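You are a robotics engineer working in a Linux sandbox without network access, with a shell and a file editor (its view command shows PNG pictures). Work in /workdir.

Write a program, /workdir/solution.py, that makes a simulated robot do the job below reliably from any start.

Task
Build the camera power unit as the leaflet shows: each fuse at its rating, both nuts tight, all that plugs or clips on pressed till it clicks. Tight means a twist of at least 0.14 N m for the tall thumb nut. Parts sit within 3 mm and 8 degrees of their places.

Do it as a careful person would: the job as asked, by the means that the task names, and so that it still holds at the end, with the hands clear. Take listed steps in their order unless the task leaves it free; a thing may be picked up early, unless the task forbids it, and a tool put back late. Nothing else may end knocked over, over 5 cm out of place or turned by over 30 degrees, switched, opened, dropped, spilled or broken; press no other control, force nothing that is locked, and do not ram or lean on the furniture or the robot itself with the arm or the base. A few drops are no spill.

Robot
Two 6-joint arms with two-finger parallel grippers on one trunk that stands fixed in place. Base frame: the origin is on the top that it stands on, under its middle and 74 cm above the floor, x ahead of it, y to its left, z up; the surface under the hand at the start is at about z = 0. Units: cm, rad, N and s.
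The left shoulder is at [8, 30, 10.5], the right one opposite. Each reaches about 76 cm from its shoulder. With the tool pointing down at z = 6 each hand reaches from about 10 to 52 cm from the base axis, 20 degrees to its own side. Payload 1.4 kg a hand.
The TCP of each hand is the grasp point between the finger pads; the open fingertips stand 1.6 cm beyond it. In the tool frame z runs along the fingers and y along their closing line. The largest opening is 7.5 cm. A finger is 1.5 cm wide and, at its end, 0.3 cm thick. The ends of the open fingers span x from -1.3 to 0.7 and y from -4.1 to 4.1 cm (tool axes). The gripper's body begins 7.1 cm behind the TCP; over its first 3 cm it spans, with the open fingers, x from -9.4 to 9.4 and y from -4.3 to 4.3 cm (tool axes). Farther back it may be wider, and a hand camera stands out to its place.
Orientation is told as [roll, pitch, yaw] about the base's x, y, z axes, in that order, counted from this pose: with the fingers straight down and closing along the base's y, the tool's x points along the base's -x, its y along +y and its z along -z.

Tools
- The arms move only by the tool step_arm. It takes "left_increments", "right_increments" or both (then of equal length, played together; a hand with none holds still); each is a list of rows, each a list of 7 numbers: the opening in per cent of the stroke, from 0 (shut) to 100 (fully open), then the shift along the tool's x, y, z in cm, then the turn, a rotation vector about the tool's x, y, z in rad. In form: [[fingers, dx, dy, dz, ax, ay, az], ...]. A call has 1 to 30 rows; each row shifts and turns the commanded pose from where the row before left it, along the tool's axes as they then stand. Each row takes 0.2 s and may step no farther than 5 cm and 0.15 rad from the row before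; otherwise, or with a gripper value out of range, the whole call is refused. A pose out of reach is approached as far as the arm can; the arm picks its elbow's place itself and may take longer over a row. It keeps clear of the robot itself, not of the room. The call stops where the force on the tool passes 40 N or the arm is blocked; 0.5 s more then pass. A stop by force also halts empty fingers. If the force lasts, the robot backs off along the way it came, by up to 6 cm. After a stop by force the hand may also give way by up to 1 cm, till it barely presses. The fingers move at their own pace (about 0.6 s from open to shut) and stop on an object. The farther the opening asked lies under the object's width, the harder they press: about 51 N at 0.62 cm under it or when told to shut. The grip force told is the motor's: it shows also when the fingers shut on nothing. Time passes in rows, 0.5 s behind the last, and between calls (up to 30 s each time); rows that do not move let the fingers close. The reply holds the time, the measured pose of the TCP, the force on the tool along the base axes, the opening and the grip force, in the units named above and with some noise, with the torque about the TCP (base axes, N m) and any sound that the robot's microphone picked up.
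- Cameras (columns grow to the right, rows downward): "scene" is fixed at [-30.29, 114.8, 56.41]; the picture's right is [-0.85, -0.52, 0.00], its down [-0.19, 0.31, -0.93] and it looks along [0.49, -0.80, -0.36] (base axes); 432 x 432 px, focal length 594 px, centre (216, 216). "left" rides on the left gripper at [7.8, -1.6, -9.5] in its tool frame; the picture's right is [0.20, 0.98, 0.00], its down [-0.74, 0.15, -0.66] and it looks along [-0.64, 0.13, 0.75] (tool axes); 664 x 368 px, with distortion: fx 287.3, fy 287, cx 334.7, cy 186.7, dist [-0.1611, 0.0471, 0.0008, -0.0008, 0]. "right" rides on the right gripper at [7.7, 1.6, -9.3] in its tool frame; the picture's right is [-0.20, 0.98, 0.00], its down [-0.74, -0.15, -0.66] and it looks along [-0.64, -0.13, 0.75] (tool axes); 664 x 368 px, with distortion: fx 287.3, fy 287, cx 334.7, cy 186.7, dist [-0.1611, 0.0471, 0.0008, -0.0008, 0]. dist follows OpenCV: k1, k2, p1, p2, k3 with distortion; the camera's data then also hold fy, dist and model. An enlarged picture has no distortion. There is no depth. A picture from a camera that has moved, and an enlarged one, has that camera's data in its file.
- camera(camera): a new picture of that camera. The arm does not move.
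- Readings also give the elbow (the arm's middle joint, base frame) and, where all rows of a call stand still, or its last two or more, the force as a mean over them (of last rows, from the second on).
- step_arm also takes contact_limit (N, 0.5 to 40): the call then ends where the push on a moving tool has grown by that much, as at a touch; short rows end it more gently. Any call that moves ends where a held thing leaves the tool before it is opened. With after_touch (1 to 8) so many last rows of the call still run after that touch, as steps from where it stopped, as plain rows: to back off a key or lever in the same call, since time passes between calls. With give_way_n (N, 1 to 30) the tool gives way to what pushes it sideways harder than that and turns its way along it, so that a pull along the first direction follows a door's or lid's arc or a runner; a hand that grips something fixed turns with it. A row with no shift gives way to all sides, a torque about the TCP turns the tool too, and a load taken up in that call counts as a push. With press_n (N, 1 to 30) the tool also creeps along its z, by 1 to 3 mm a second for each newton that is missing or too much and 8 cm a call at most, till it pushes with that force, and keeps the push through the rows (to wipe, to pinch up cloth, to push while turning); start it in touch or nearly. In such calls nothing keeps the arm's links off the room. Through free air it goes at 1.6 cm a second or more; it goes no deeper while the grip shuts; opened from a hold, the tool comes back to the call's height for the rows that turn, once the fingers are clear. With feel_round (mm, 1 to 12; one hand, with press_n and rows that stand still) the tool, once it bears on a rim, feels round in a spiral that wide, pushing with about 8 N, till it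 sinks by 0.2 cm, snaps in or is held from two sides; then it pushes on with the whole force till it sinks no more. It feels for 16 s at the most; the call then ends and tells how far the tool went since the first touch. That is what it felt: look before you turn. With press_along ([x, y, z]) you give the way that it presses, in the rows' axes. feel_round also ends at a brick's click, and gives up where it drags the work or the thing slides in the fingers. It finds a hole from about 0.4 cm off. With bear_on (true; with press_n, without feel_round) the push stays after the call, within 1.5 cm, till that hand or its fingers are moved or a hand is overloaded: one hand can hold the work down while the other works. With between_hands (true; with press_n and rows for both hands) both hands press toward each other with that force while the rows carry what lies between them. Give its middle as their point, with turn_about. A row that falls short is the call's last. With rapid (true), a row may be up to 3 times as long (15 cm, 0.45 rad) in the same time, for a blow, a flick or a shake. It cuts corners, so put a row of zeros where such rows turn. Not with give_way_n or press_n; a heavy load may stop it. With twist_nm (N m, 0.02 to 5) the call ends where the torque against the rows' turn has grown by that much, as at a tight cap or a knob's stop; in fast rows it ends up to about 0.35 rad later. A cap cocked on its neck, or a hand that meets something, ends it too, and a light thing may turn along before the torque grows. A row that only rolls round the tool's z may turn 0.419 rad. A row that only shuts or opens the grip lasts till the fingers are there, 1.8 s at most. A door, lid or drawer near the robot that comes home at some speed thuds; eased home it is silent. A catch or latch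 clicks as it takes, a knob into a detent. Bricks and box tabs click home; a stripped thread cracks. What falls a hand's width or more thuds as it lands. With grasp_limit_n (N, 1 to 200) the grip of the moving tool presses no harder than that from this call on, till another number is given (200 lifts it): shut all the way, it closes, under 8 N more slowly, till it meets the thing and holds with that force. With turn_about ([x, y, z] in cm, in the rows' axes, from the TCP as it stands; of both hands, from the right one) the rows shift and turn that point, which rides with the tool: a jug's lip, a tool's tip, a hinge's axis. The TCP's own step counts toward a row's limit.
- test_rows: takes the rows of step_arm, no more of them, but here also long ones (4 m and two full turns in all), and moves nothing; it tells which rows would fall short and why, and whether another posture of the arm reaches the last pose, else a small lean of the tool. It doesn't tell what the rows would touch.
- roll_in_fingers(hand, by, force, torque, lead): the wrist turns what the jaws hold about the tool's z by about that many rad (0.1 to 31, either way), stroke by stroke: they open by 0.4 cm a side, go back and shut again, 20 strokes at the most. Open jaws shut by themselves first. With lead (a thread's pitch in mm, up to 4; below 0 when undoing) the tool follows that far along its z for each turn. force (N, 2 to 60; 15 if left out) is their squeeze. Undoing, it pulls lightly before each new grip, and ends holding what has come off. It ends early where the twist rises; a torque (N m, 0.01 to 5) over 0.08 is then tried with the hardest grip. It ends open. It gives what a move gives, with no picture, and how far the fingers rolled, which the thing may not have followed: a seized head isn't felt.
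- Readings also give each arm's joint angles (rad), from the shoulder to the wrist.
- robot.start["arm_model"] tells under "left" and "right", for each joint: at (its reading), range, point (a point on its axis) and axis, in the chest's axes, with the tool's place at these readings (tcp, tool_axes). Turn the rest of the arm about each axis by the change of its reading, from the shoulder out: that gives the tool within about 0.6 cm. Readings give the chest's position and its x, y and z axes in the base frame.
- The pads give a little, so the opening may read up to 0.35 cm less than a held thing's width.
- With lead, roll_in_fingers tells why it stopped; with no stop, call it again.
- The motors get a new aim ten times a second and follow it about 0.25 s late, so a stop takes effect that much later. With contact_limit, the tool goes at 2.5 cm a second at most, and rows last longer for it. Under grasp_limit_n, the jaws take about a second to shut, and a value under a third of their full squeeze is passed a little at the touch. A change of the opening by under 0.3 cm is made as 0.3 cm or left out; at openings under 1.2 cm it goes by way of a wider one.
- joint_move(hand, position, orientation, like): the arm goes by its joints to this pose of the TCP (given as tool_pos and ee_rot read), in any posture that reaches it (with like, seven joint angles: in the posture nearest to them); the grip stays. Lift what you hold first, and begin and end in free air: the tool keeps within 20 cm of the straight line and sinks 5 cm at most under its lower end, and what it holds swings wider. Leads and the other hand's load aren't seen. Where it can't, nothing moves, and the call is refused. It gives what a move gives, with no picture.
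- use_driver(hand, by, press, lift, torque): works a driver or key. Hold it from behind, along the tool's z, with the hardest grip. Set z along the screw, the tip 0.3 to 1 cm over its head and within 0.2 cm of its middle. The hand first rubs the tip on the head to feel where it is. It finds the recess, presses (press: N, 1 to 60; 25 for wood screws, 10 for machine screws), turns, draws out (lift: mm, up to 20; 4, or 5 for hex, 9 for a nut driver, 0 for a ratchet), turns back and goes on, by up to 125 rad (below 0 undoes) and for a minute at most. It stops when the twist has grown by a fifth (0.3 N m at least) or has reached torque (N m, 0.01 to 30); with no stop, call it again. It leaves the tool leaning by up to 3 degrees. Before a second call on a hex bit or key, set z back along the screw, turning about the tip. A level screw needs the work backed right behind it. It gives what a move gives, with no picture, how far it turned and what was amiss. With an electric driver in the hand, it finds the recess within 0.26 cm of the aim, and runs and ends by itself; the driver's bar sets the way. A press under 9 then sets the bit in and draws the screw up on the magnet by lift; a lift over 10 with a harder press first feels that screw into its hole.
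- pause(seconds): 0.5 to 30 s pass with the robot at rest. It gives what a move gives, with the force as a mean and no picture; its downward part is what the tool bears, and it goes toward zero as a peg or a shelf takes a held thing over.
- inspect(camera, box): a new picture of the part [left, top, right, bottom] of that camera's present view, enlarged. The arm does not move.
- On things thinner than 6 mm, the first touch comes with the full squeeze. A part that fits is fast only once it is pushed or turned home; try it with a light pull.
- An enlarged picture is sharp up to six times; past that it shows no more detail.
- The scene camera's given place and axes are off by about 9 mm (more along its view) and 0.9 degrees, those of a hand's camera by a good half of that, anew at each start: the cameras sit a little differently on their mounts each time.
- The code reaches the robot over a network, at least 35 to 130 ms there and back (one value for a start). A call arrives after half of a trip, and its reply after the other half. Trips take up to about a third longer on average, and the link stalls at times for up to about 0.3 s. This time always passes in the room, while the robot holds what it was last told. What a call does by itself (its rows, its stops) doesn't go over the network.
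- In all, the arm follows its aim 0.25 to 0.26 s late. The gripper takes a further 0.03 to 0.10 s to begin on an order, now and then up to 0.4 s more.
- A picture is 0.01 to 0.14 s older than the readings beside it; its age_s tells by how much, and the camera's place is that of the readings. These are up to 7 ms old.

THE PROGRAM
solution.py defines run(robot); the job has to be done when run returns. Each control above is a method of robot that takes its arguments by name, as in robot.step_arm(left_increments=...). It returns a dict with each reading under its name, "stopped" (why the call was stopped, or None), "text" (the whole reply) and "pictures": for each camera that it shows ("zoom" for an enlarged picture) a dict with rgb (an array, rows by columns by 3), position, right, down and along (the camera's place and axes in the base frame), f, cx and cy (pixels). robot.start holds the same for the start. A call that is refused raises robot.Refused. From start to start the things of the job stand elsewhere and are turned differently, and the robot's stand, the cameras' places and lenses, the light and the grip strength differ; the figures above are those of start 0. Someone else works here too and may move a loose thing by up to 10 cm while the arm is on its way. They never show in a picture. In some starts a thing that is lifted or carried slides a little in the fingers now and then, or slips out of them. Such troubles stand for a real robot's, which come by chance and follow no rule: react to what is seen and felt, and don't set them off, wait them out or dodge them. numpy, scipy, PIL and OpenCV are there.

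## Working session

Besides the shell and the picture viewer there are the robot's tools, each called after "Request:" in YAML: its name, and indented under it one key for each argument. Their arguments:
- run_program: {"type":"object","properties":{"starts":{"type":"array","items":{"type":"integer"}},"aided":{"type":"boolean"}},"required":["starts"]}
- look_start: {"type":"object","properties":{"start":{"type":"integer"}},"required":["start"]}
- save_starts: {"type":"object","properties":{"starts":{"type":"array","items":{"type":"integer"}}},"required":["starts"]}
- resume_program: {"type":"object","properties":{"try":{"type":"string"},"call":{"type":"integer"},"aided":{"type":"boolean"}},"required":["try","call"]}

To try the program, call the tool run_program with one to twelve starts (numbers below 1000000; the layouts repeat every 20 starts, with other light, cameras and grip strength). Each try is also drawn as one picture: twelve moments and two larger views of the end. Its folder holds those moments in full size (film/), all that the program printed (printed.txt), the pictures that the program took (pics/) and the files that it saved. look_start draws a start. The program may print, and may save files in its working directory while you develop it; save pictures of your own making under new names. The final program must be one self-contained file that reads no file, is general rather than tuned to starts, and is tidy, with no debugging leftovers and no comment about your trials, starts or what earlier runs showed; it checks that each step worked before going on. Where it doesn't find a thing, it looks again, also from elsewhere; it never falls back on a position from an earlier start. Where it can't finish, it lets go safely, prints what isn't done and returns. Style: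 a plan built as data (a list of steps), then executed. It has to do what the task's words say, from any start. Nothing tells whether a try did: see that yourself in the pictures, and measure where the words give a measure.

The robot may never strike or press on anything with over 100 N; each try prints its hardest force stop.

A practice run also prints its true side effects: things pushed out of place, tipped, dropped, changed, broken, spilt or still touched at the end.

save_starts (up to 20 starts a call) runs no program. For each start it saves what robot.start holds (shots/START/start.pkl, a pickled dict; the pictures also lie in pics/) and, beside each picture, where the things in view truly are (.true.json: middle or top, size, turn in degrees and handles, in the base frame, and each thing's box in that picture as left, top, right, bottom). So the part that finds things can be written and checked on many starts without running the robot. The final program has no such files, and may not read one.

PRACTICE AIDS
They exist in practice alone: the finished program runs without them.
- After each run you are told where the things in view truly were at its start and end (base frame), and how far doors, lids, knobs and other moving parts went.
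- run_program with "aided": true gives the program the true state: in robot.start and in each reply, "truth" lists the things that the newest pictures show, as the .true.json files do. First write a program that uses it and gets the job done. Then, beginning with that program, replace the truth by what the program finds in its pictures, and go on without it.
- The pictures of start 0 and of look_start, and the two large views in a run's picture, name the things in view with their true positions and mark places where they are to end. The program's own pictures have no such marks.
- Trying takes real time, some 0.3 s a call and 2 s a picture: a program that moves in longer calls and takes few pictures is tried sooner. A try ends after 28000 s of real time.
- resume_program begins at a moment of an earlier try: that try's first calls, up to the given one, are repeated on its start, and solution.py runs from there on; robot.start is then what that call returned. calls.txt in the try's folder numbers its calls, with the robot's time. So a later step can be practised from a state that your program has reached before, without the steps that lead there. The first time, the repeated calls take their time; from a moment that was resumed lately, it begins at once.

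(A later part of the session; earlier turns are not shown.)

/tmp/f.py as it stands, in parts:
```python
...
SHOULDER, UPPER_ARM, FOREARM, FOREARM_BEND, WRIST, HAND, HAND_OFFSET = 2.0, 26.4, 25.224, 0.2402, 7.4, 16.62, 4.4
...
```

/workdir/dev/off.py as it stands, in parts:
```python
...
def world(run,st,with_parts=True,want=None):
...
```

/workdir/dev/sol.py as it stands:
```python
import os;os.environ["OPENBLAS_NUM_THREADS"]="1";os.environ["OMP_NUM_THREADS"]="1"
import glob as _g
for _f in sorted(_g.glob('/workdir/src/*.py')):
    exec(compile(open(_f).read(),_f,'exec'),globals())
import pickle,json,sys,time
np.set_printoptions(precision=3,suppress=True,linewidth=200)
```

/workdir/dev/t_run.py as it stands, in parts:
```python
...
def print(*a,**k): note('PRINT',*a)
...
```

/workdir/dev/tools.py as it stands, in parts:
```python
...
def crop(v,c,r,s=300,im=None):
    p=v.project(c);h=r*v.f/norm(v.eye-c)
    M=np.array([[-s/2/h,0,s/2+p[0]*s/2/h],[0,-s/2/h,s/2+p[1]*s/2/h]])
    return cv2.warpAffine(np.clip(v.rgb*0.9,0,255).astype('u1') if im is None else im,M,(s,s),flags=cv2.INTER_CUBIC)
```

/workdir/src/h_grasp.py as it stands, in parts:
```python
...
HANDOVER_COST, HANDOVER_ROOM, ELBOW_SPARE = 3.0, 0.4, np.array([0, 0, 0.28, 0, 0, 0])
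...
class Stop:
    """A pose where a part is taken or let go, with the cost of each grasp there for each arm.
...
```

```bash
cd /workdir; ls runs/030* ; cat dev/win.sh; cat dev/off.py; cat dev/b_plan.py; cat dev/t_run.py dev/t_full.py
```

```text
runs/030_start400:
calls.txt
film
film.png
kept.pkl
log.txt
pics
printed.txt
solution.py
survey.pkl
views.pkl

runs/030_start401:
calls.txt
film
film.png
kept.pkl
log.txt
pics
printed.txt
solution.py
survey.pkl
views.pkl

runs/030_start405:
calls.txt
film
film.png
kept.pkl
log.txt
pics
printed.txt
solution.py
survey.pkl
views.pkl

runs/030_start406:
calls.txt
film
film.png
kept.pkl
log.txt
pics
printed.txt
solution.py
survey.pkl
views.pkl

runs/030_start410:
calls.txt
film
film.png
kept.pkl
log.txt
pics
printed.txt
solution.py
survey.pkl
views.pkl

runs/030_start413:
calls.txt
film
film.png
kept.pkl
log.txt
pics
printed.txt
solution.py
survey.pkl
views.pkl

runs/030_start417:
calls.txt
film
film.png
kept.pkl
log.txt
pics
printed.txt
solution.py
survey.pkl
views.pkl

runs/030_start418:
calls.txt
film
film.png
kept.pkl
log.txt
pics
printed.txt
solution.py
survey.pkl
views.pkl
#!/bin/bash
# win.sh RUN START t0 t1 [grep -v pattern]
sed -E 's/^\[ *([0-9]+) +([0-9]+)\]/\1/' /workdir/runs/$1_start$2/log.txt | awk -v a=$3 -v b=$4 '$1>=a && $1<=b' | grep -v "${5:-anchor\|suspect\|in hand}" | sed -E 's/\(([-0-9.]+)\)/\1/g; s/-0\.([] ])/0\1/g; s/0\.([] ])/0\1/g; s/([^0-9])0\.([0-9])/\1.\2/g; s/ \]/]/g' | cut -c1-${W:-125}
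from tools import *
class Rb: pass
def world(run,st,with_parts=True,want=None):
    V,D=loadviews(run,st,want)
    rb=Rb();rb.start=pickle.load(open(f'/workdir/shots/{int(st)%20}/start.pkl','rb'))
    w=Worker(rb);sc=w.scene;sc.unknown=0
    for a in w.arms: a.linkage.__dict__.update(D['link'][a.side])
    base=nudged(w.arms[0].linkage.foot,w.arms[0].linkage.errors[:6])@inv(w.arms[0].foot)
    sc.scenery.append((TRUNK,base));sc.place_chassis(EYE)
    if with_parts:
        for p,(n,at) in zip(sc.parts,D['parts']): p.at=at
    return w,V,D
SEATS=[('supply module',(4.6,5.7,1.5)),('thumb nut',(5.8,10.8,1.7)),('thumb nut',(5.8,0.6,1.7)),('relay',(-5.5,-3.8,2.9)),('buzzer',(-1.4,-3.8,2.9)),('tamper contact',(5,-4,2.4)),
 *[(f'{a} A fuse',(-2,y,3.3)) for a,y in zip((3,10,2,5),ROW_Y)],('fuse guard',(-2,5.1,2.1)),*[('terminal block',(-5.8,y,3.0)) for y in ROW_Y],('battery',(0,-9.4,1.5)),('battery clip',(0,-9.4,6.68))]
"""Offline benchmark of the planner against stock/S.pkl"""
from b_det import *
def setup(st):
    w,V,D=world(RUNS[st],st,False)
    for p,r in zip(w.scene.parts,pickle.load(open(f'stock/{st}.pkl','rb'))): p.at=r[2]
    return w
import b_det,sol
sol.note=print
def bench(st):
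    w=setup(st);sc=w.scene;t=time.time();out=[]
    for name,seat in SEATS:
        p=[p for p in sc.parts if p.name==name and not p.seated][0]
        if p.at is not None:
            h=plan_holds(w.arms,p,shift(seat))
            if h: out.append(''.join((x.arm.side[0].upper() if (x.goal@inv(x.at))[2,:3]@TO_CAMERA<0.25 and x.sunk else x.arm.side[0]) +'^'*(not np.allclose(x.falls,EYE)) if x.sunk is not None else '>' for x in h))
            else:
                try: a,tool,way=plan_shove(w.arms,p);s=way.round(1)
                except Trouble: s='NONE'
                out.append(f'[{name} {p.middle.round(1)} up {p.at[2,:3].round(1)} shove {s}]')
        else: out.append('?')
        p.at,p.seated=shift(seat),True
    sys.stderr.write(' '.join(map(str,(st,round(time.time()-t),*out)))+'\n')
if __name__=='__main__':
  for st in map(int,sys.argv[1:]): bench(st)
  import resource;sys.stderr.write(f'rss {resource.getrusage(0).ru_maxrss//1024} MB\n')
import pickle,time,traceback
np.set_printoptions(precision=2,suppress=True,linewidth=200)
SAY=print;LOG=open('log.txt','w')
def print(*a,**k): note('PRINT',*a)
T0=time.time();ROBOT=[]
def note(*things):
    t=max(a.reply['time_s'] for a in ROBOT[0].arms) if ROBOT else 0
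    line=' '.join(map(str,(f'[{t:4.0f} {time.time()-T0:4.0f}]',*things))).replace('np.float64','')
    LOG.write(re.sub(r'  +',' ',line)+'\n');LOG.flush()
    if things[0] in('DONE','FAILED'): SAY(line)
def pack(v,tag):
    d={k:x for k,x in v.__dict__.items() if k not in('arm','own','found','rgb','valid','oddities')}
    d.update(side=v.arm.side,tag=tag,rgb=np.clip(v.rgb*0.8,0,255).astype('u1'),valid=np.packbits(v.valid),gap=getattr(v,'gap',v.arm.gap),hand=v.own[0][1] if v.own else None,others=[at for _,at in v.own[1:]])
    return d
def keep(view,part,at,tag):
    d=pack(view,tag);d.update(name=part.name,part_at=at,time=max(a.reply['time_s'] for a in ROBOT[0].arms));KEPT.append(d)
def dump(w,extra={}):
    pickle.dump(dict(V=KEPT,**extra,parts=[(p.name,p.at) for p in w.scene.parts],
        link={a.side:a.linkage.__dict__ for a in w.arms}),open('views.pkl','wb'))
exec_=None
NAMES={'supply module':MODULE,'standby block battery':BATTERY,'purple blade fuse':FUSES[3],'red blade fuse':FUSES[10],'grey blade fuse':FUSES[2],'orange blade fuse':FUSES[5],
 'terminal block':TERMINAL,'fuse guard':GUARD,'plug-in relay':RELAY,'round buzzer':BUZZER,'tamper contact':TAMPER,'tall thumb nut':NUT,'battery clip':CLIP}
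class Spy:
    def __init__(s,robot):
        s.r=robot;s.start=robot.start;s.Refused=robot.Refused;s.things=[];s.now=[];s.n=0;s.add(robot.start)
    def add(s,reply):
        if reply.get('truth'): s.now=reply['truth']
        for t in reply.get('truth') or []:
            c=np.array(t.get('centre',t.get('top',[0,0,0])))
            s.things=[u for u in s.things if u['name']!=t['name'] or (t['name'] in('terminal block','tall thumb nut') and norm(np.array(u['centre'])-c)>0.5)]+[t]
    def __getattr__(s,name):
        def call(**k):
            r=getattr(s.r,name)(**k);s.n+=1;s.add(r);return r
        return call
def to_bench(w):
    off=np.mean([nudged(a.linkage.foot,a.linkage.errors[:6])@inv(a.foot) for a in w.arms],0)[:3,3]
    return np.array([min((-26.5,-31.5,-36.5),key=lambda x:abs(x-off[0])),min((2,-3,-8),key=lambda x:abs(x-off[1])),0])
_keep=keep
class Named:
    def __init__(s,name): s.name=name
def keep(view,part,at,tag):
    w=ROBOT[0]
    if isinstance(part,Body): part=Named('fingers %.2f'%view.arm.other.gap)
    else:
        T=[t for t in w.robot.now if NAMES.get(t['name']) is part.kind]
        if T:
            e=[apply(at,part.body.middle)-np.array(t['centre'])-to_bench(w) for t in T];k=np.argmin(np.linalg.norm(e,axis=1))
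            if norm(e[k])>0.3: note('   OFF',tag,e[k],'tilt',T[k].get('tilt'))
    _keep(view,part,at,tag);d=KEPT.pop();d['rgb']=cv2.imencode('.jpg',d['rgb'],[1,88])[1]
    with open('kept.pkl','ab') as f: pickle.dump(d,f)
_note=note
def note(*a):
    if a[0]=='survey': pickle.dump([pack(v,'survey') for v in a[2]],open('survey.pkl','wb'));a=a[:2]
    if a[0]=='    said' and (not a[2].strip(' |') or a[3] in('camera','inspect') and 'heard' not in a[2]): return
    _note(*a)
EXTRA={};SPENT={};SUMMARY=[]
_advance=Worker.advance
def advance(w,part,place):
    if part.tries==1: note('=====',part.name,'call',w.robot.n);dump(w,EXTRA)
    try: _advance(w,part,place)
    except Trouble: raise
    except Exception:
        note('FAILED',part.name,traceback.format_exc()[-600:]);raise Trouble('bug')
Worker.advance=advance
def run(robot):
    spy=Spy(robot);w=Worker(spy);ROBOT.append(w)
    try:
        w.get_bearings();w.take_stock();EXTRA.update(stock=[p.at for p in w.scene.parts],truth=list(spy.things),off=to_bench(w))
        for p in w.scene.parts if spy.things else []:
            e=[norm(p.middle-np.array(t['centre'])-to_bench(w)) for t in spy.things if NAMES.get(t['name']) is p.kind and p.at is not None]
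            if min(e,default=9)>0.8: note('STOCK wrong',p.name,None if p.at is None else p.middle);SUMMARY.append('stock:'+p.name)
        plan=make_plan(w.scene.parts,w.read_ratings())
        try: w.carry_out(plan)
        except (Trouble,TimeoutError) as e: note('FAILED',e)
        w.withdraw();note('DONE',*SUMMARY,*[f'{p.name}*{p.misses}' for p in w.scene.parts if p.misses],'cpu',round(time.process_time()),'MB',__import__('resource').getrusage(0).ru_maxrss>>10)
    except Exception: note('FAILED',traceback.format_exc()[-700:])
    finally: dump(w,EXTRA)
```

```bash
cd /workdir; grep -n "=====\|PRINT" runs/030_start413/log.txt | tail -32 | cut -c1-110; W=150 dev/win.sh 030 413 1790 1850 "anchor\|suspect"
```

```text
278:[ 778 1740] ===== tamper contact call 421
336:[ 872 1935] PRINT tamper contact: in place
337:[ 872 1935] ===== 3 A fuse call 500
368:[ 934 2070] PRINT 3 A fuse: in place
369:[ 934 2070] ===== 10 A fuse call 552
477:[1094 2600] PRINT 10 A fuse: in place
478:[1094 2600] ===== 2 A fuse call 707
511:[1145 2726] PRINT 2 A fuse: it has slid in the fingers
523:[1178 2778] PRINT 2 A fuse: the right hand met something
556:[1244 2923] PRINT 2 A fuse: in place
557:[1244 2923] ===== 5 A fuse call 824
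595:[1308 3091] PRINT 5 A fuse: it does not click
636:[1369 3279] PRINT 5 A fuse: in place
637:[1369 3279] ===== fuse guard call 940
694:[1442 3445] PRINT fuse guard: in place
695:[1442 3445] ===== terminal block call 1007
712:[1486 3519] PRINT terminal block: the other hand did not see it
750:[1589 3693] PRINT terminal block: in place
751:[1589 3693] ===== terminal block call 1106
787:[1668 3850] PRINT terminal block: in place
788:[1668 3850] ===== terminal block call 1163
835:[1760 4009] PRINT terminal block: in place
836:[1760 4009] ===== terminal block call 1231
887:[1864 4247] PRINT terminal block: it does not click
900:[1904 4338] PRINT terminal block: it does not click
1034:[2040 4683] PRINT terminal block: it does not go in
1044:[2073 4726] PRINT terminal block: something has been moved
1066:[2117 4800] PRINT terminal block: in place
1067:[2117 4800] ===== battery call 1514
1116:[2184 4941] PRINT battery: in place
1117:[2184 4941] ===== battery clip call 1582
1157:[2272 5091] PRINT battery clip: in place
1795 sight terminal block .34 682 [-.02 0 -.02] [-.02 0 -.03]
1797 guide .33 442 [-.38 .09 -.13] cos -.5
1801 at part [ .01 .1 .12 0 0 0] over
1802 gripped 1.58 1.64 52.9
1804 in hand terminal block .28 603 [-.07 -.04 -.06] [ .02 .02 0] gap 1.58
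1818 in hand terminal block .21 603 [ .01 0 0] [0 0 .01] gap 1.56
1818 line up [-.04 .18 .22] [ .04 .14 .27 0 0 -.01]
1819 in hand terminal block .17 602 [ 0 0 0] [0 0 0] gap 1.56
1819 line up [ .15 -.26 -.08] [ .19 -.22 0 .01 0 0]
1821 in hand terminal block .19 602 [0 0 0] [0 0 0] gap 1.56
1821 bearing .28
1821 line up [-.09 .13 .1] [-.04 .14 .19 0 -.01 0]
1823 in hand terminal block .17 602 [0 0 0] [0 0 0] gap 1.56
1823 bearing .29
1823 line up [-.05 -.15 -.06] [ .03 -.12 -.01 -.01 .01 0]
1824 bear .19 0 .0 -> [ .1 -.02 .37 0 0 0] [-.1, -.2, 1.9]
1825 bear -.25 0 .0 -> [ .11 .01 -.01 0 0 0] [.0, 1.5, 3.2]
1825 in hand terminal block .21 455 [0 0 0] [0 0 0] gap 1.56
1825 bearing .2
1825 stands at [ .17 .05 .08 0 0 0] sight [-.93 .11 .35] rest .15
1827 pushed 9 0 [ .25 -.01 .05] [ 0 0 0] [.3, -.2, 8.4]
1828 pushed 16 0 [ .25 -.01 0] [ 0 .01 0] [-.4, -.1, 14.8]
1828 said right heard: pop step_arm
1830 pushed 22 0 [-.09 -.16 -.39] [0 .02 0] [.6, .5, 20.6]
1831 pushed 26 0 [-.14 -.26 -.77] [-.01 .02 0] [1.6, 2.9, 25.7]
1834 bear -.07 1 .0 -> [ .09 -.07 -.08 .01 .01 0] [-.1, -.2, 3.1]
1834 said right heard: snap step_arm
1836 sight terminal block .42 769 [-.01 .02 .09] [-.02 0 -.01]
1836 left at [ .08 -.06 .01 -.01 .01 -.01] sure True
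1847 pushed 9 0 [ .01 -.02 -.05] [ 0 0 0] [-1.5, -.8, 7.5]
1849 pushed 16 0 [ 0 -.03 -.05] [ .01 0 0] [-4.1, -3.3, 12.6]
1850 pushed 22 0 [ 0 -.02 -.06] [0 0 0] [-2.7, -2.7, 19.0]
```

```bash
cd /workdir; W=120 dev/win.sh 030 413 1851 2120 "anchor\|suspect\|in hand\|bearing\| bear \|line up"; grep -n "said" runs/030_start413/log.txt | cut -c1-100 | tail -22
```

```text
1851 pushed 26 0 [ 0 -.02 -.06] [ 0 0 0] [-.9, -.9, 24.0]
1852 pushed 30 0 [0 -.02 -.06] [ 0 0 0] [.7, 1.1, 28.0]
1856 pushed 30 .05 [ 0 -.01 -.07] [ .03 .02 -.01] [-.6, -2.8, 27.1]
1857 pushed 34 0 [ 0 -.03 -.06] [ .01 .01 0] [-.7, -4.2, 30.3]
1860 pushed 34 .04 [ .01 -.03 -.06] [ .01 .02 0] [-.8, -1.8, 32.2]
1864 pressed home False
1864 PRINT terminal block: it does not click
1872 examine terminal block [1.08, 1.05, .97] [1.25, 1.0, .91] .33 .89
1888 pushed 9 0 [-.11 .1 -.07] [0 0 0] [-.9, -1.3, 9.0]
1889 pushed 16 0 [-.1 .11 -.06] [0 .01 0] [-.5, .1, 16.7]
1890 pushed 22 0 [-.11 .09 -.05] [0 .01 0] [1.5, 3.2, 22.5]
1891 pushed 26 0 [-.11 .09 -.07] [.01 .01 0] [-.6, -.6, 24.6]
1892 pushed 30 0 [-.11 .09 -.06] [.01 .01 0] [-.4, .2, 28.3]
1896 pushed 30 .05 [-.1 .1 -.06] [ .01 .01 0] [-1.2, -2.0, 28.6]
1897 pushed 34 0 [-.1 .09 -.06] [ .01 .01 0] [.3, -1.3, 35.2]
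1901 pushed 34 .04 [-.09 .09 -.04] [.01 .02 0] [-.8, -1.5, 34.3]
1904 pressed home False
1904 PRINT terminal block: it does not click
1912 examine terminal block [.98, .68, .67] [.89, .77, .77] .12 .45
1918 examine terminal block [1.17, .86, .82] [1.13, .81, .5, .36] .63 1.32
1918 plan terminal block (1.96, [('l', True, .62, .62)])
1922 sight terminal block .47 686 [.03 .02 .01] [.01 .01 .01]
1927 at part [ .18 .03 .1 0 0 0] [-6.7, 6.6, -1.2]
1928 gripped 1.16 1.24 53.8
1938 said left heard: pop step_arm
1947 stands at [-.2 -.16 6.77 -.03 -.03 .02] sight [-.16 .78 .61] rest .15
1964 stands at [-.05 0 .87 0 -.01 0] sight [-.13 .77 .63] rest .15
1976 stands at [-.06 -.01 .76 0 -.02 0] sight [-.13 .77 .62] rest .15
1992 stands at [0 .02 .81 0 -.01 0] sight [-.12 .77 .63] rest .15
2008 stands at [ .1 -.09 .85 -.01 -.02 .01] sight [-.12 .77 .62] rest .15
2024 stands at [-.02 .12 .84 0 -.02 .01] sight [-.12 .77 .62] rest .15
2039 stands at [-.28 .07 .78 -.01 -.01 0] sight [-.1 .78 .62] rest .15
2040 PRINT terminal block: it does not go in
2050 sight terminal block .39 861 [-.04 .03 .04] [ .06 .02 -.05]
2050 left at [-.02 -.01 .07 .06 .01 -.04] sure True
2061 chassis slid [-.48 .32 0 0 0 -.04] .38 .58
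2061 examine terminal block [1.93, 1.57, 1.53] [1.74, 1.21, 1.16, 1.15] .54 1.04
2061 shove terminal block [-16.11 -5.94 1.15] [ .23 -1.28 0] left
2073 PRINT terminal block: something has been moved
2083 examine terminal block [2.07, 1.48, 1.46] [1.96, 1.29, 1.01] .95 1.24
2083 plan terminal block (1.92, [('r', True, .8, .8)])
2093 sight terminal block .46 796 [-.01 .01 -.05] [-.02 .01 -.01]
2097 at part [-.02 -.01 .02 0 0 0] [.7, -.2, 1.3]
2098 gripped 1.16 1.24 53.4
2110 stands at [ .01 .01 .09 0 0 0] sight [-.18 -.59 .79] rest .15
2111 pushed 9 0 [0 -.02 .07] [0 0 0] [.3, 1.5, 9.7]
2111 said right heard: snap step_arm
2113 pushed 16 0 [ .04 .03 -.11] [ 0 0 0] [1.2, 2.0, 16.3]
2117 PRINT terminal block: in place
2117 ===== battery call 1514
2120 examine battery [1.24, 1.18, .99] [1.26, 1.17, .77] .49 .09
171:[ 425 959] said left stopped in row 12 (left hand): the torque grew by the amount asked; the com
227:[ 703 1569] said right stopped in row 7 (right hand): the torque grew by the amount asked; the c
252:[ 738 1663] said right heard: snap step_arm
275:[ 773 1729] said right heard: snap step_arm
334:[ 867 1924] said left heard: snap step_arm
366:[ 928 2061] said right heard: snap step_arm
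475:[1086 2587] said right heard: snap step_arm
522:[1177 2778] said right right hand out of reach, approached as far as the arm can: row 1 (row 1: 
554:[1239 2914] said left heard: snap step_arm
634:[1363 3267] said right heard: snap step_arm
692:[1436 3434] said right heard: snap step_arm
748:[1584 3686] said left heard: snap step_arm
785:[1663 3840] said right heard: snap step_arm
833:[1755 4001] said left heard: snap step_arm
870:[1828 4151] said right heard: pop step_arm
874:[1834 4169] said right heard: snap step_arm
918:[1938 4416] said left heard: pop step_arm
1064:[2111 4790] said right heard: snap step_arm
1154:[2268 5085] said right heard: snap step_arm
```

```bash
cd /workdir; cat dev/x_v.py; ls runs/030_start413/film; cat src/c_parts.py
```

```text
from tools import *
K={p.name:p.body for p in all_parts()};ims=[];L=[]
for a in sys.argv[1:]:
    r,s,*T=a.split(':');V,D=loadviews(int(r),s)
    for t in T:
        t,*n=t.split('/');v=min((v for v in V if not n or n[0] in v.name),key=lambda v:abs(v.time-float(t)))
        im=draw(v,[(K.get(v.name) or Body(finger_pieces(float(v.name.split()[1]),FINGER[:3])),v.part_at)],count=250)
        h,w=im.shape[:2];ims.append(im[:,max(0,w//2-184):w//2+184]);L.append(f'{s} {v.time:.0f} {v.tag} {v.name}')
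sheet(ims,cols=4,labels=L,scale=0.8)
00_0s.png
01_51s.png
02_130s.png
03_210s.png
04_334s.png
05_522s.png
06_803s.png
07_989s.png
08_1225s.png
09_1508s.png
10_1864s.png
11_2276s.png
# ======================================================================== the parts
# Each is given as it stands in the unit: x away from the robot, z up from the face that it rests on there.

BRASS, YELLOW, LEMON, BLUE, RED = (170, 130, 40), (240, 200, 47), (250, 235, 90), (75, 128, 228), (215, 68, 66)
ORANGE, PURPLE, GREY, INK, ZINC = (250, 152, 75), (146, 88, 215), (168, 172, 180), (66, 66, 70), (200, 200, 205)
TILTS = np.array([rot(Z * yaw) @ turn_onto(up, Z) for up in spiral(100) for yaw in np.arange(24) * math.pi / 12])


class Kind:
    """A kind of part.

    grips: boxes (x, y, z from, z to) with the axes that the fingers may close along;
    rests, perches: its directions that point up when it lies steadily, or just lies;
    turns: how often it repeats in a turn about its z;
    holders: where it can be stood on the job board; entry: how far it sinks from first touch to its seat;
    rest: how much of that takes a firm push;
    telltale: the side whose marks tell it from its twin, the pose with the same outline;
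    paint: the colour to look out for, if it is not that of its first piece.
    """

    def __init__(self, pieces, grips, rests, perches=(), turns=1, holders=(), entry=0.0, rest=0.0, squeeze=200,
                 fastening="click", telltale=None, paint=None):
        self.body, self.entry, self.rest, self.squeeze, self.fastening = Body(pieces), entry, rest, squeeze, fastening
        self.grips = [(np.array([-x / 2, -y / 2, z0]), np.array([x / 2, y / 2, z1]), axis)
                      for (x, y, z0, z1), axes in grips for axis in axes]
        self.rests, self.steady = np.array([turn_onto(unit(up), Z) for up in (*rests, *perches)]), len(rests)
        self.alike = np.array([spin(Z * 2 * math.pi * k / turns) for k in range(turns)])
        self.holders = [shift(at) @ spin(Z * yaw) for at in holders for yaw in (0, math.pi)[:1 + (turns == 1)]]
        self.points, self.telltale, self.paint = self.body.outline(0.4), telltale, np.array(paint or pieces[0].colour, float)
        self.twin = spin(Z * math.pi) if turns == 1 else shift(Z * self.body.high[2]) @ spin(Y * math.pi)
        self.ups = (self.alike[:, None, :3, :3] @ self.rests[:, 2, :, None]).reshape(-1, 3)

    def lean(self, at):
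        """By how much poses lean from the nearest way in which the part lies on flat ground."""
        return np.arccos(np.minimum((at[..., 2, :3] @ self.ups.T).max(-1), 1))


def plug(colour, dx, dy, key, length):
    def outline(x, y, cut):
        return np.array([(x, y), (x, -y), (cut - x, -y), (-x, cut - y), (-x, y - cut), (cut - x, y)])

    full, tip = outline(dx / 2, dy / 2, key), outline(dx / 2 - 0.087, dy / 2 - 0.087, key - 0.05)
    return loft(colour, (full, 0), (full, 0.12 - length), (tip, -length))


def fuse(colour):
    blades = [loft(STEEL, (rect(0.14, 0.53, 0, y), 0), (rect(0.14, 0.53, 0, y), -0.56), (rect(0.04, 0.46, 0, y), -0.68))
              for y in (0.47, -0.47)]
    return Kind([prism(colour, rect(0.5, 1.84), 0, 1.04, 0.06), prism(colour, rect(0.555, 1.9), 1.04, 1.24, 0.05), *blades],
                [((0.52, 1.87, 0, 1.24), (0, 1)), ((0.3, 1.4, -0.68, 1.24), (2,))], (X, -X), (-Z, Y, -Y), 2,
                [(-0.5, y, 1.635) for y in HOLDER_Y], 0.68, 0.5)


FUSES = {2: fuse(GREY), 3: fuse(PURPLE), 5: fuse(ORANGE), 10: fuse(RED)}
MODULE = Kind([prism(ZINC, rect(5.09, 7.88), 0, 2.8, 0.08), patch(LEMON, rect(1.607, 6.78, -1.264), 2, 2.8),
               *(piece for side in (1, -1) for piece in (prism(ZINC, rect(1.77, 2.02, 1.22, side * 4.95), 0, 0.2),
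                                                         patch(INK, ring(0.305, 1.2, side * 5.1, 12), 2, 0.2)))],
              [((5.09, 3, 0.4, 2.8), (0,)), ((5.09, 3, 0, 2.8), (2,))], (Z,), (X, -X, -Z),
              entry=STUD_TOP - FLOOR_TOP, fastening=None, telltale=Z, paint=LEMON)
NUT = Kind([prism(BRASS, ring(1.118, n=24), 2.78, 3.9, 0.06), prism(BRASS, ring(0.582), 0, 2.78, 0.04),
            patch(INK, ring(0.33, n=12), 2, 0)],
           [((2.2, 0.3, 2.75, 3.9), (0,))], ((1, 0, 0.193),), (Z, -Z), 24, [(x, 17, BOARD_TOP) for x in (6.5, 12.5)], 1.15,
           fastening="thread")
RELAY = Kind([prism(BLUE, rect(2.744, 2.075), 0.5, 3.41, 0.08), prism(INK, rect(2.8, 2.143), 0, 0.5, 0.04),
              plug(INK, 2.22, 1.625, 0.415, 0.6), patch(ORANGE, rect(0.504, 1.218, -0.914), 2, 3.41)],
             [((2.75, 2.08, 0.6, 3.41), (0, 1))], (X, -X, Y, -Y, -Z), (Z,), 1, [(-1, -18.5, 1.585)], 0.6, 0.4, telltale=Z)
BUZZER = Kind([prism(INK, ring(1.05, n=24), 0, 1.304, 0.1), patch(GREY, ring(0.205, n=12), 2, 1.304),
               loft(ZINC, (ring(0.397), 0), (ring(0.397), -0.64), (ring(0.318), -0.725))],
              [((2.1, 0.3, 0, 1.3), (0,))], (-Z,), (X, Z), 24, [(-1, -25, 1.695)], 0.72, 0.35, telltale=Z)
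TAMPER = Kind([prism(RED, rect(1.193, 2.8), 0, 1.5, 0.08), prism(STEEL, rect(0.408, 2.2, 0, -0.206), 1.5, 1.613),
               plug(INK, 0.818, 1.829, 0.328, 0.708)],
              [((1.193, 2.8, 0, 1.5), (0, 1)), ((0.7, 1.7, -0.708, 1.613), (2,))], (X, -X), (Y, -Y, Z), 1, [(-1, -31.5, 1.695)], 0.7, 0.15, telltale=Z)
GUARD = Kind([prism(YELLOW, rect(1.47, 13), 2.57, 2.87, 0.05), *walls(YELLOW, rect(1.47, 13), rect(0.95, 12.45), 0, 2.57, 0.001),
              patch((90, 72, 15), rect(0.95, 12.45), 2, 0)],
             [((1.47, 12, 0, 2.87), (0, 2))], (X, -X, Z), (-Z,), 2, entry=2.43, rest=0.15, squeeze=40, telltale=-Z)
TERMINAL = Kind([prism(GREEN, rect(1.24, 1.64), 0, 1.5, 0.07), plug(GREEN, 0.793, 1.504, 0.311, 0.796),
                 *(patch(INK, rect(0.495, 0.336, 0.084, y), 2, 1.5) for y in (-0.502, 0, 0.502)),
                 *(patch((140, 140, 145), ring(0.188, y, 0.845, 10), 0, -0.62) for y in (-0.502, 0, 0.502))],
                [((1.24, 1.64, 0, 1.5), (0, 1)), ((0.7, 1.4, -0.796, 1.5), (2,))], (X, -X, Y, -Y), (Z, -Z), 1, [(-6.5, y, 1.793) for y in HOLDER_Y], 0.8, 0.15,
                telltale=-X)
BATTERY = Kind([prism(BLACK, rect(9.7, 4.265), 0, 5.173, 0.1),
                *(patch(colour, rect(0.884, 0.884, 3.9, y), 2, 5.173) for colour, y in ((RED, 1.24), (ZINC, -1.24))),
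                *(patch(colour, rect(8.09, z1 - z0, 0, (z0 + z1) / 2), 1, y) for y in (2.133, -2.133)
                  for colour, z0, z1 in ((WHITE, 0.871, 3.587), ((60, 95, 200), 3.587, 4.455)))],
               [((3, 4.265, 2, 5.173), (1,)), ((3, 4.265, 0, 5.173), (2,))], (Z,), (Y, -Y), entry=1.0, fastening=None, telltale=Z)
CLIP = Kind([prism(WHITE, rect(2.36, 5.1), 0, 0.424, 0.08),
             *(loft(WHITE, (rect(2.4, 0.36, 0, side * 2.385), 0), (rect(2.4, 0.36, 0, side * 2.385), -4.08),
                    (rect(2.4, 0.235, 0, side * 2.447), -4.3)) for side in (1, -1))],
            [((2.4, 5.13, -1.8, 0.424), (1,))], (X, -X), (Y, -Y, Z, -Z), 2, entry=4.3, rest=0.2, squeeze=40)
```

```bash
cd /workdir; cat runs/*/log.txt | grep -o "heard: [a-z ,;]*" | sed -E 's/ (step_arm|camera|inspect|pause).*//' | sort | uniq -c; grep -n "pop" runs/*/log.txt | cut -c1-120; cd dev; rm -f ../v/*.png; python3 x_v.py 30:413:1755/term:1804/term:1819/term:1825/term:1836/term:1872/term:1918/term:2110/term
```

```text
      1 heard: pop
      2 heard: pop step
    144 heard: snap
      8 heard: snap 
    132 heard: snap step
      3 heard: thud
runs/023_start203/log.txt:520:[ 938 2440] said left heard: pop
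runs/030_start413/log.txt:870:[1828 4151] said right heard: pop step_arm
runs/030_start413/log.txt:918:[1938 4416] said left heard: pop step_arm
```

View /workdir/v/a.png

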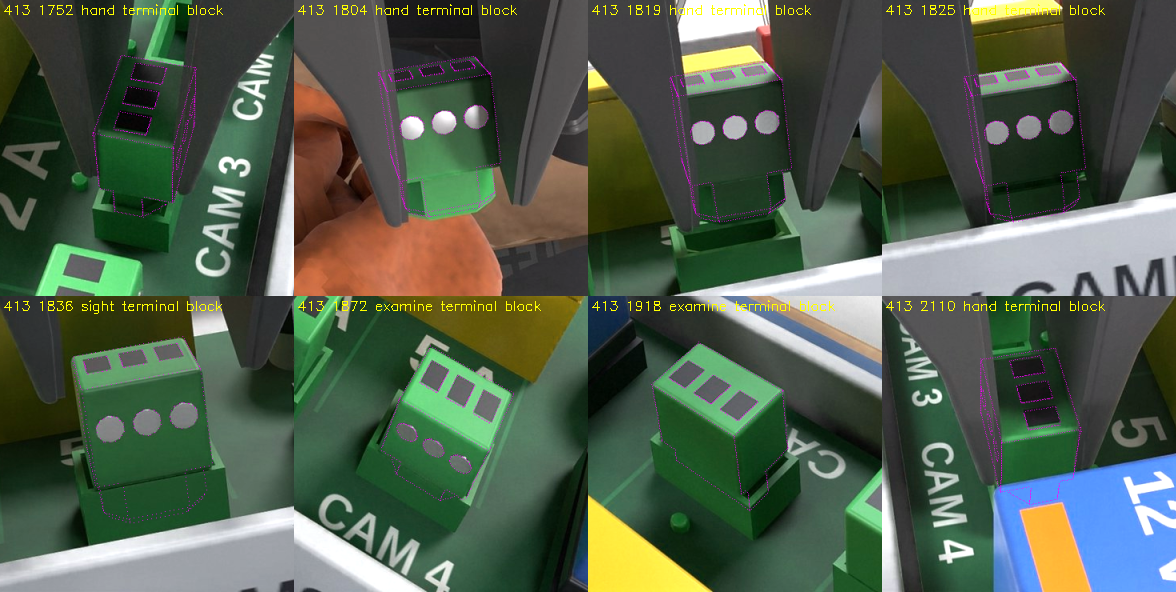

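```bash
cd /workdir; python3 -c "
from PIL import Image
im=Image.open('runs/030_start413/film.png');print(im.size)
w,h=im.size
im.crop((0,int(h*0.55),w,h)).save('v/b.png')
"; tail -c 2500 runs/030_start413/printed.txt; ls runs/030_start413/pics | wc -l; cat dev/pics.py; grep -n "ROW_Y\b" src/c_bench.py | head -2
```

```text
(1280, 1000)
[2276 5096] DONE terminal block*1 terminal block*5 5 A fuse*1 2 A fuse*2 cpu 225 MB 493
1112
# pics.py RUN START t1 t2 ... : the run's own pictures nearest to these sim times (zoom unless time is negative)
from tools import *
import glob
d=f'/workdir/runs/{int(sys.argv[1]):03d}_start{sys.argv[2]}'
calls=[l.split() for l in open(d+'/calls.txt')]
calls=[(int(c[0]),float(c[1]),c[3]) for c in calls if len(c)>3 and c[3] in('inspect','camera')]
files=sorted(glob.glob(d+'/pics/*.png'),key=lambda f:int(f.split('/')[-1].split('_')[0]))
files=[f for f in files if not f.split('/')[-1].startswith('000')]
byno={int(f.split('/')[-1].split('_')[0]):f for f in files}
ims=[];L=[]
for t in map(float,sys.argv[3:]):
    k=min((i for i,c in enumerate(calls) if (c[2]=='inspect')==(t>0)),key=lambda i:abs(calls[i][1]-abs(t)))
    f=byno.get(calls[k][0]) or files[k]
    im=cv2.imread(f)[::-1,::-1,::-1];h,w=im.shape[:2]
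    ims.append(np.ascontiguousarray(im[:,max(0,w//2-220):w//2+220] if t>0 else cv2.resize(im,None,fx=.66,fy=.66)));L.append(f'{calls[k][1]:.0f} {f.split("/")[-1]}')
sheet(ims,cols=3,labels=L,scale=0.85)
8:FUSE_X, TERMINAL_X, ROW_Y = -2.0, -5.8, (10.2, 6.8, 3.4, 0.0)
27:    for y in ROW_Y:
```

View /workdir/v/b.png

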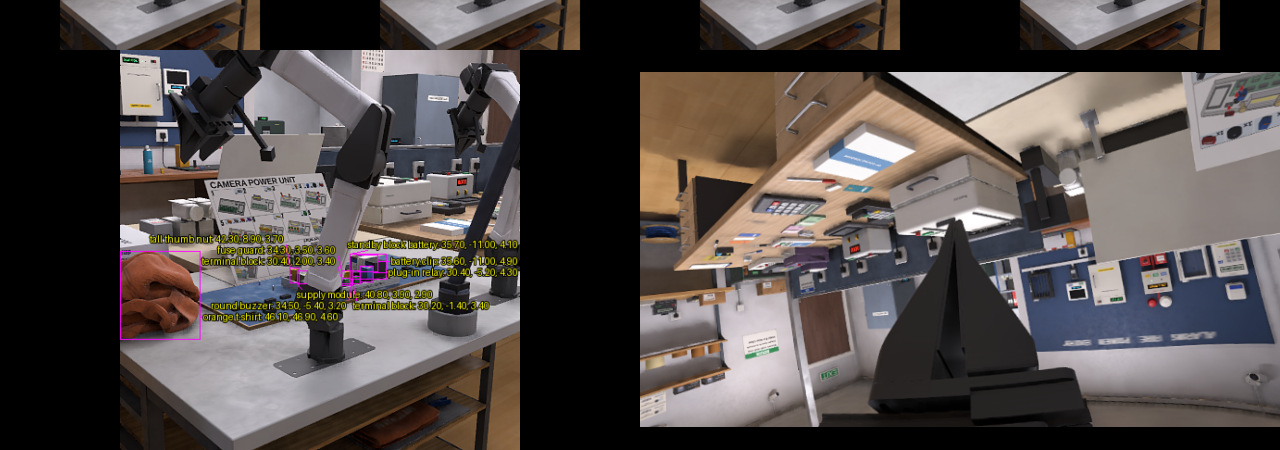

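```bash
cd /workdir; W=130 dev/win.sh 030 406 100 330 "anchor\|suspect\|stock" | head -30; cd dev; cat tools.py | head -40; cat > x1.py <<'E'
from off import *
import sol
sol.note=print
w,V,D=world(30,406)
for p,at in zip(w.scene.parts,D['stock']): p.at=at
p=[p for p in w.scene.parts if p.name=='supply module'][0]
print(p.at.round(2),[a.linkage.foot[:3,3] for a in w.arms])
for es in (0.28,0.2,0.1,0.0):
    sol.ELBOW_SPARE[2]=es
    s=Stop(w.arms,p,p.at)
    print(es,[(np.isfinite(c).sum(),c.min()) for c in s.costs.values()])
a=w.arms[0];print(a.low,a.high,FOREARM_BEND)
E
python3 x1.py
```

```text
204 examine relay [1.09, .89, .77] [1.12, .91, .71] .41 .94
211 examine terminal block [1.55, 1.26, 1.25] [1.6, 1.28, .98, .9] .62 1.03
216 examine supply module [1.66, 1.23, 1.17] [1.25, 1.23, .87, .71] .38 .01
222 examine supply module [1.05, 1.03, .91] [.84, .77, .57, .49] .27 .04
231 examine supply module [1.27, 1.11, 1.07] [.75, .57, .53, .51] .18 .0
240 examine supply module [.98, .9, .81] [.82, .52, .46, .44] .3 .0
258 examine supply module [1.12, .76, .71] [1.24, .68, .5] .74 1.24
267 examine buzzer [1.94, 1.54, 1.41] [1.74, 1.25, 1.24] .5 1.18
273 examine 10 A fuse [1.94, 1.45, 1.4] [1.45, 1.21, 1.12] .23 .0
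276 examine 2 A fuse [1.75, 1.31, 1.22] [1.9, 1.24] .66 .0
278 ratings [.87 .93 .85 .57 .47 .51 .51 .94 .94 .85 .76 .55 .78 .87 .94 .57] .1543756127357483
278 ===== supply module call 136
278 shove supply module [17.27 30.3 2.05] [3.8 0 0] left
284 vacated supply module [17.27 30.3 2.05]
284 PRINT supply module: something has been moved
285 examine supply module [1.1, .58, .54] [1.24, .85, .69] .39 .94
285 shove supply module [17.1 30.12 2.18] [3.99 .7 0] left
293 vacated supply module [17.1 30.12 2.18]
293 PRINT supply module: something has been moved
295 examine supply module [1.11, .74, .69] [1.26, .84, .73] .42 1.22
295 shove supply module [17.17 30.2 2.02] [3.81 1.39 0] left
298 vacated supply module [17.17 30.2 2.02]
298 PRINT supply module: something has been moved
299 examine supply module [1.13, .64, .58] [1.22, .82, .59] .4 1.26
299 shove supply module [17.23 30.14 2.02] [3.29 2.76 0] left
302 sight supply module .46 626 [-.04 -.01 .04] [.02 .01 .01]
311 shoved [-.25 -.64 -.01 .02 0 .01] [-5.8, .1, .5]
314 examine supply module [1.13, .68, .55] [1.35, .84, .52] .52 .97
314 shove supply module [18. 30.54 1.96] [3.25 .57 0] left
318 sight supply module .44 822 [ .04 -.08 .03] [ 0 0 0]
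from sol import *
def campose(c):
    u,_,v=np.linalg.svd(np.c_[c['right'],c['down'],c['along']]);return pose(u@v,c['position'])
def draw(view,items,scene=(),scale=1,count=1500):
    im=np.clip(view.rgb,0,255).astype('u1')
    im=cv2.resize(im,None,fx=scale,fy=scale,interpolation=cv2.INTER_CUBIC)
    for i,(body,at) in enumerate(items):
        e=Edges(view,body,at,list(scene)+[x for j,x in enumerate(items) if j!=i],count)
        for p in (e.pixels+0.5)*scale-0.5:
            u,v=np.rint(p).astype(int)
            if 0<=v<im.shape[0] and 0<=u<im.shape[1]: im[v,u]=(255,0,255)
            if scale>=2: im[v:v+2,u:u+2]=(255,0,255)
    return im[::-1,::-1].copy()
def sheet(ims,out='/workdir/v/a.png',cols=3,labels=None,scale=1):
    if scale!=1: ims=[cv2.resize(i,None,fx=scale,fy=scale,interpolation=cv2.INTER_AREA) for i in ims]
    h=max(i.shape[0] for i in ims);w=max(i.shape[1] for i in ims)
    W=np.zeros((h*((len(ims)+cols-1)//cols),w*cols,3),'u1')
    for j,i in enumerate(ims):
        y,x=j//cols*h,j%cols*w
        W[y:y+i.shape[0],x:x+i.shape[1]]=i
        if labels: cv2.putText(W,str(labels[j]),(x+3,y+14),0,0.45,(255,255,0))
    cv2.imwrite(out,W[...,::-1])
def calibrate(make,P,obs,free=None,iters=4,prior=0.3,count=700,wide=(2.5,1.5,1,0.7),verbose=True):
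    """obs: list of dict(view, at, spread, scene). Joint fit of the model's numbers and the poses."""
    P=dict(P);P0=dict(P);free=free or list(P)
    for it in range(iters):
        body=make(P)
        dE=[]
        for k in free:
            b2=make({**P,k:P[k]+1e-3})
            dE.append((np.array([(q.corners[a],q.corners[b]) for p,q in zip(body.pieces,b2.pieces) for a,b,_,_ in p.edges])-body.ends)/1e-3)
        dE=np.array(dE);G=[]
        for o in obs:
            f=fit([o['view']],body,o['at'],o['spread'],o.get('scene',()));o['at']=f.at;o['support']=f.support
            o['spread']=spread_of(f.at,0.05,0.005,body.middle)
            e=Edges(o['view'],body,f.at,o.get('scene',()),count)
            if len(e.points)<10 or f.support<0.12: continue
            d=dE[:,e.edge];d=d[:,:,0]*(1-e.share[:,None])+d[:,:,1]*e.share[:,None]
            G.append((o,np.c_[(d*e.gradient).sum(2).T,e.jacobian],*e.search(1)))
        n=len(free);x=np.zeros(n+6*len(G));off=np.array([P[k]-P0[k] for k in free])
[[-0.97  0.05  0.24 16.94]
 [-0.05 -1.   -0.01 30.31]
 [ 0.24 -0.02  0.97  0.69]
 [ 0.    0.    0.    1.  ]] [array([-28.196,  29.965,  10.49 ]), array([-32.051, -29.089,  10.49 ])]
0.28 [(np.int64(0), np.float64(inf)), (np.int64(0), np.float64(inf))]
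0.2 [(np.int64(0), np.float64(inf)), (np.int64(0), np.float64(inf))]
0.1 [(np.int64(0), np.float64(inf)), (np.int64(0), np.float64(inf))]
0.0 [(np.int64(0), np.float64(inf)), (np.int64(0), np.float64(inf))]
[-2.3   -1.536  0.44  -1.536 -1.536 -2.059] [2.3   2.059 3.054 1.536 1.536 2.059] 0.2402
```

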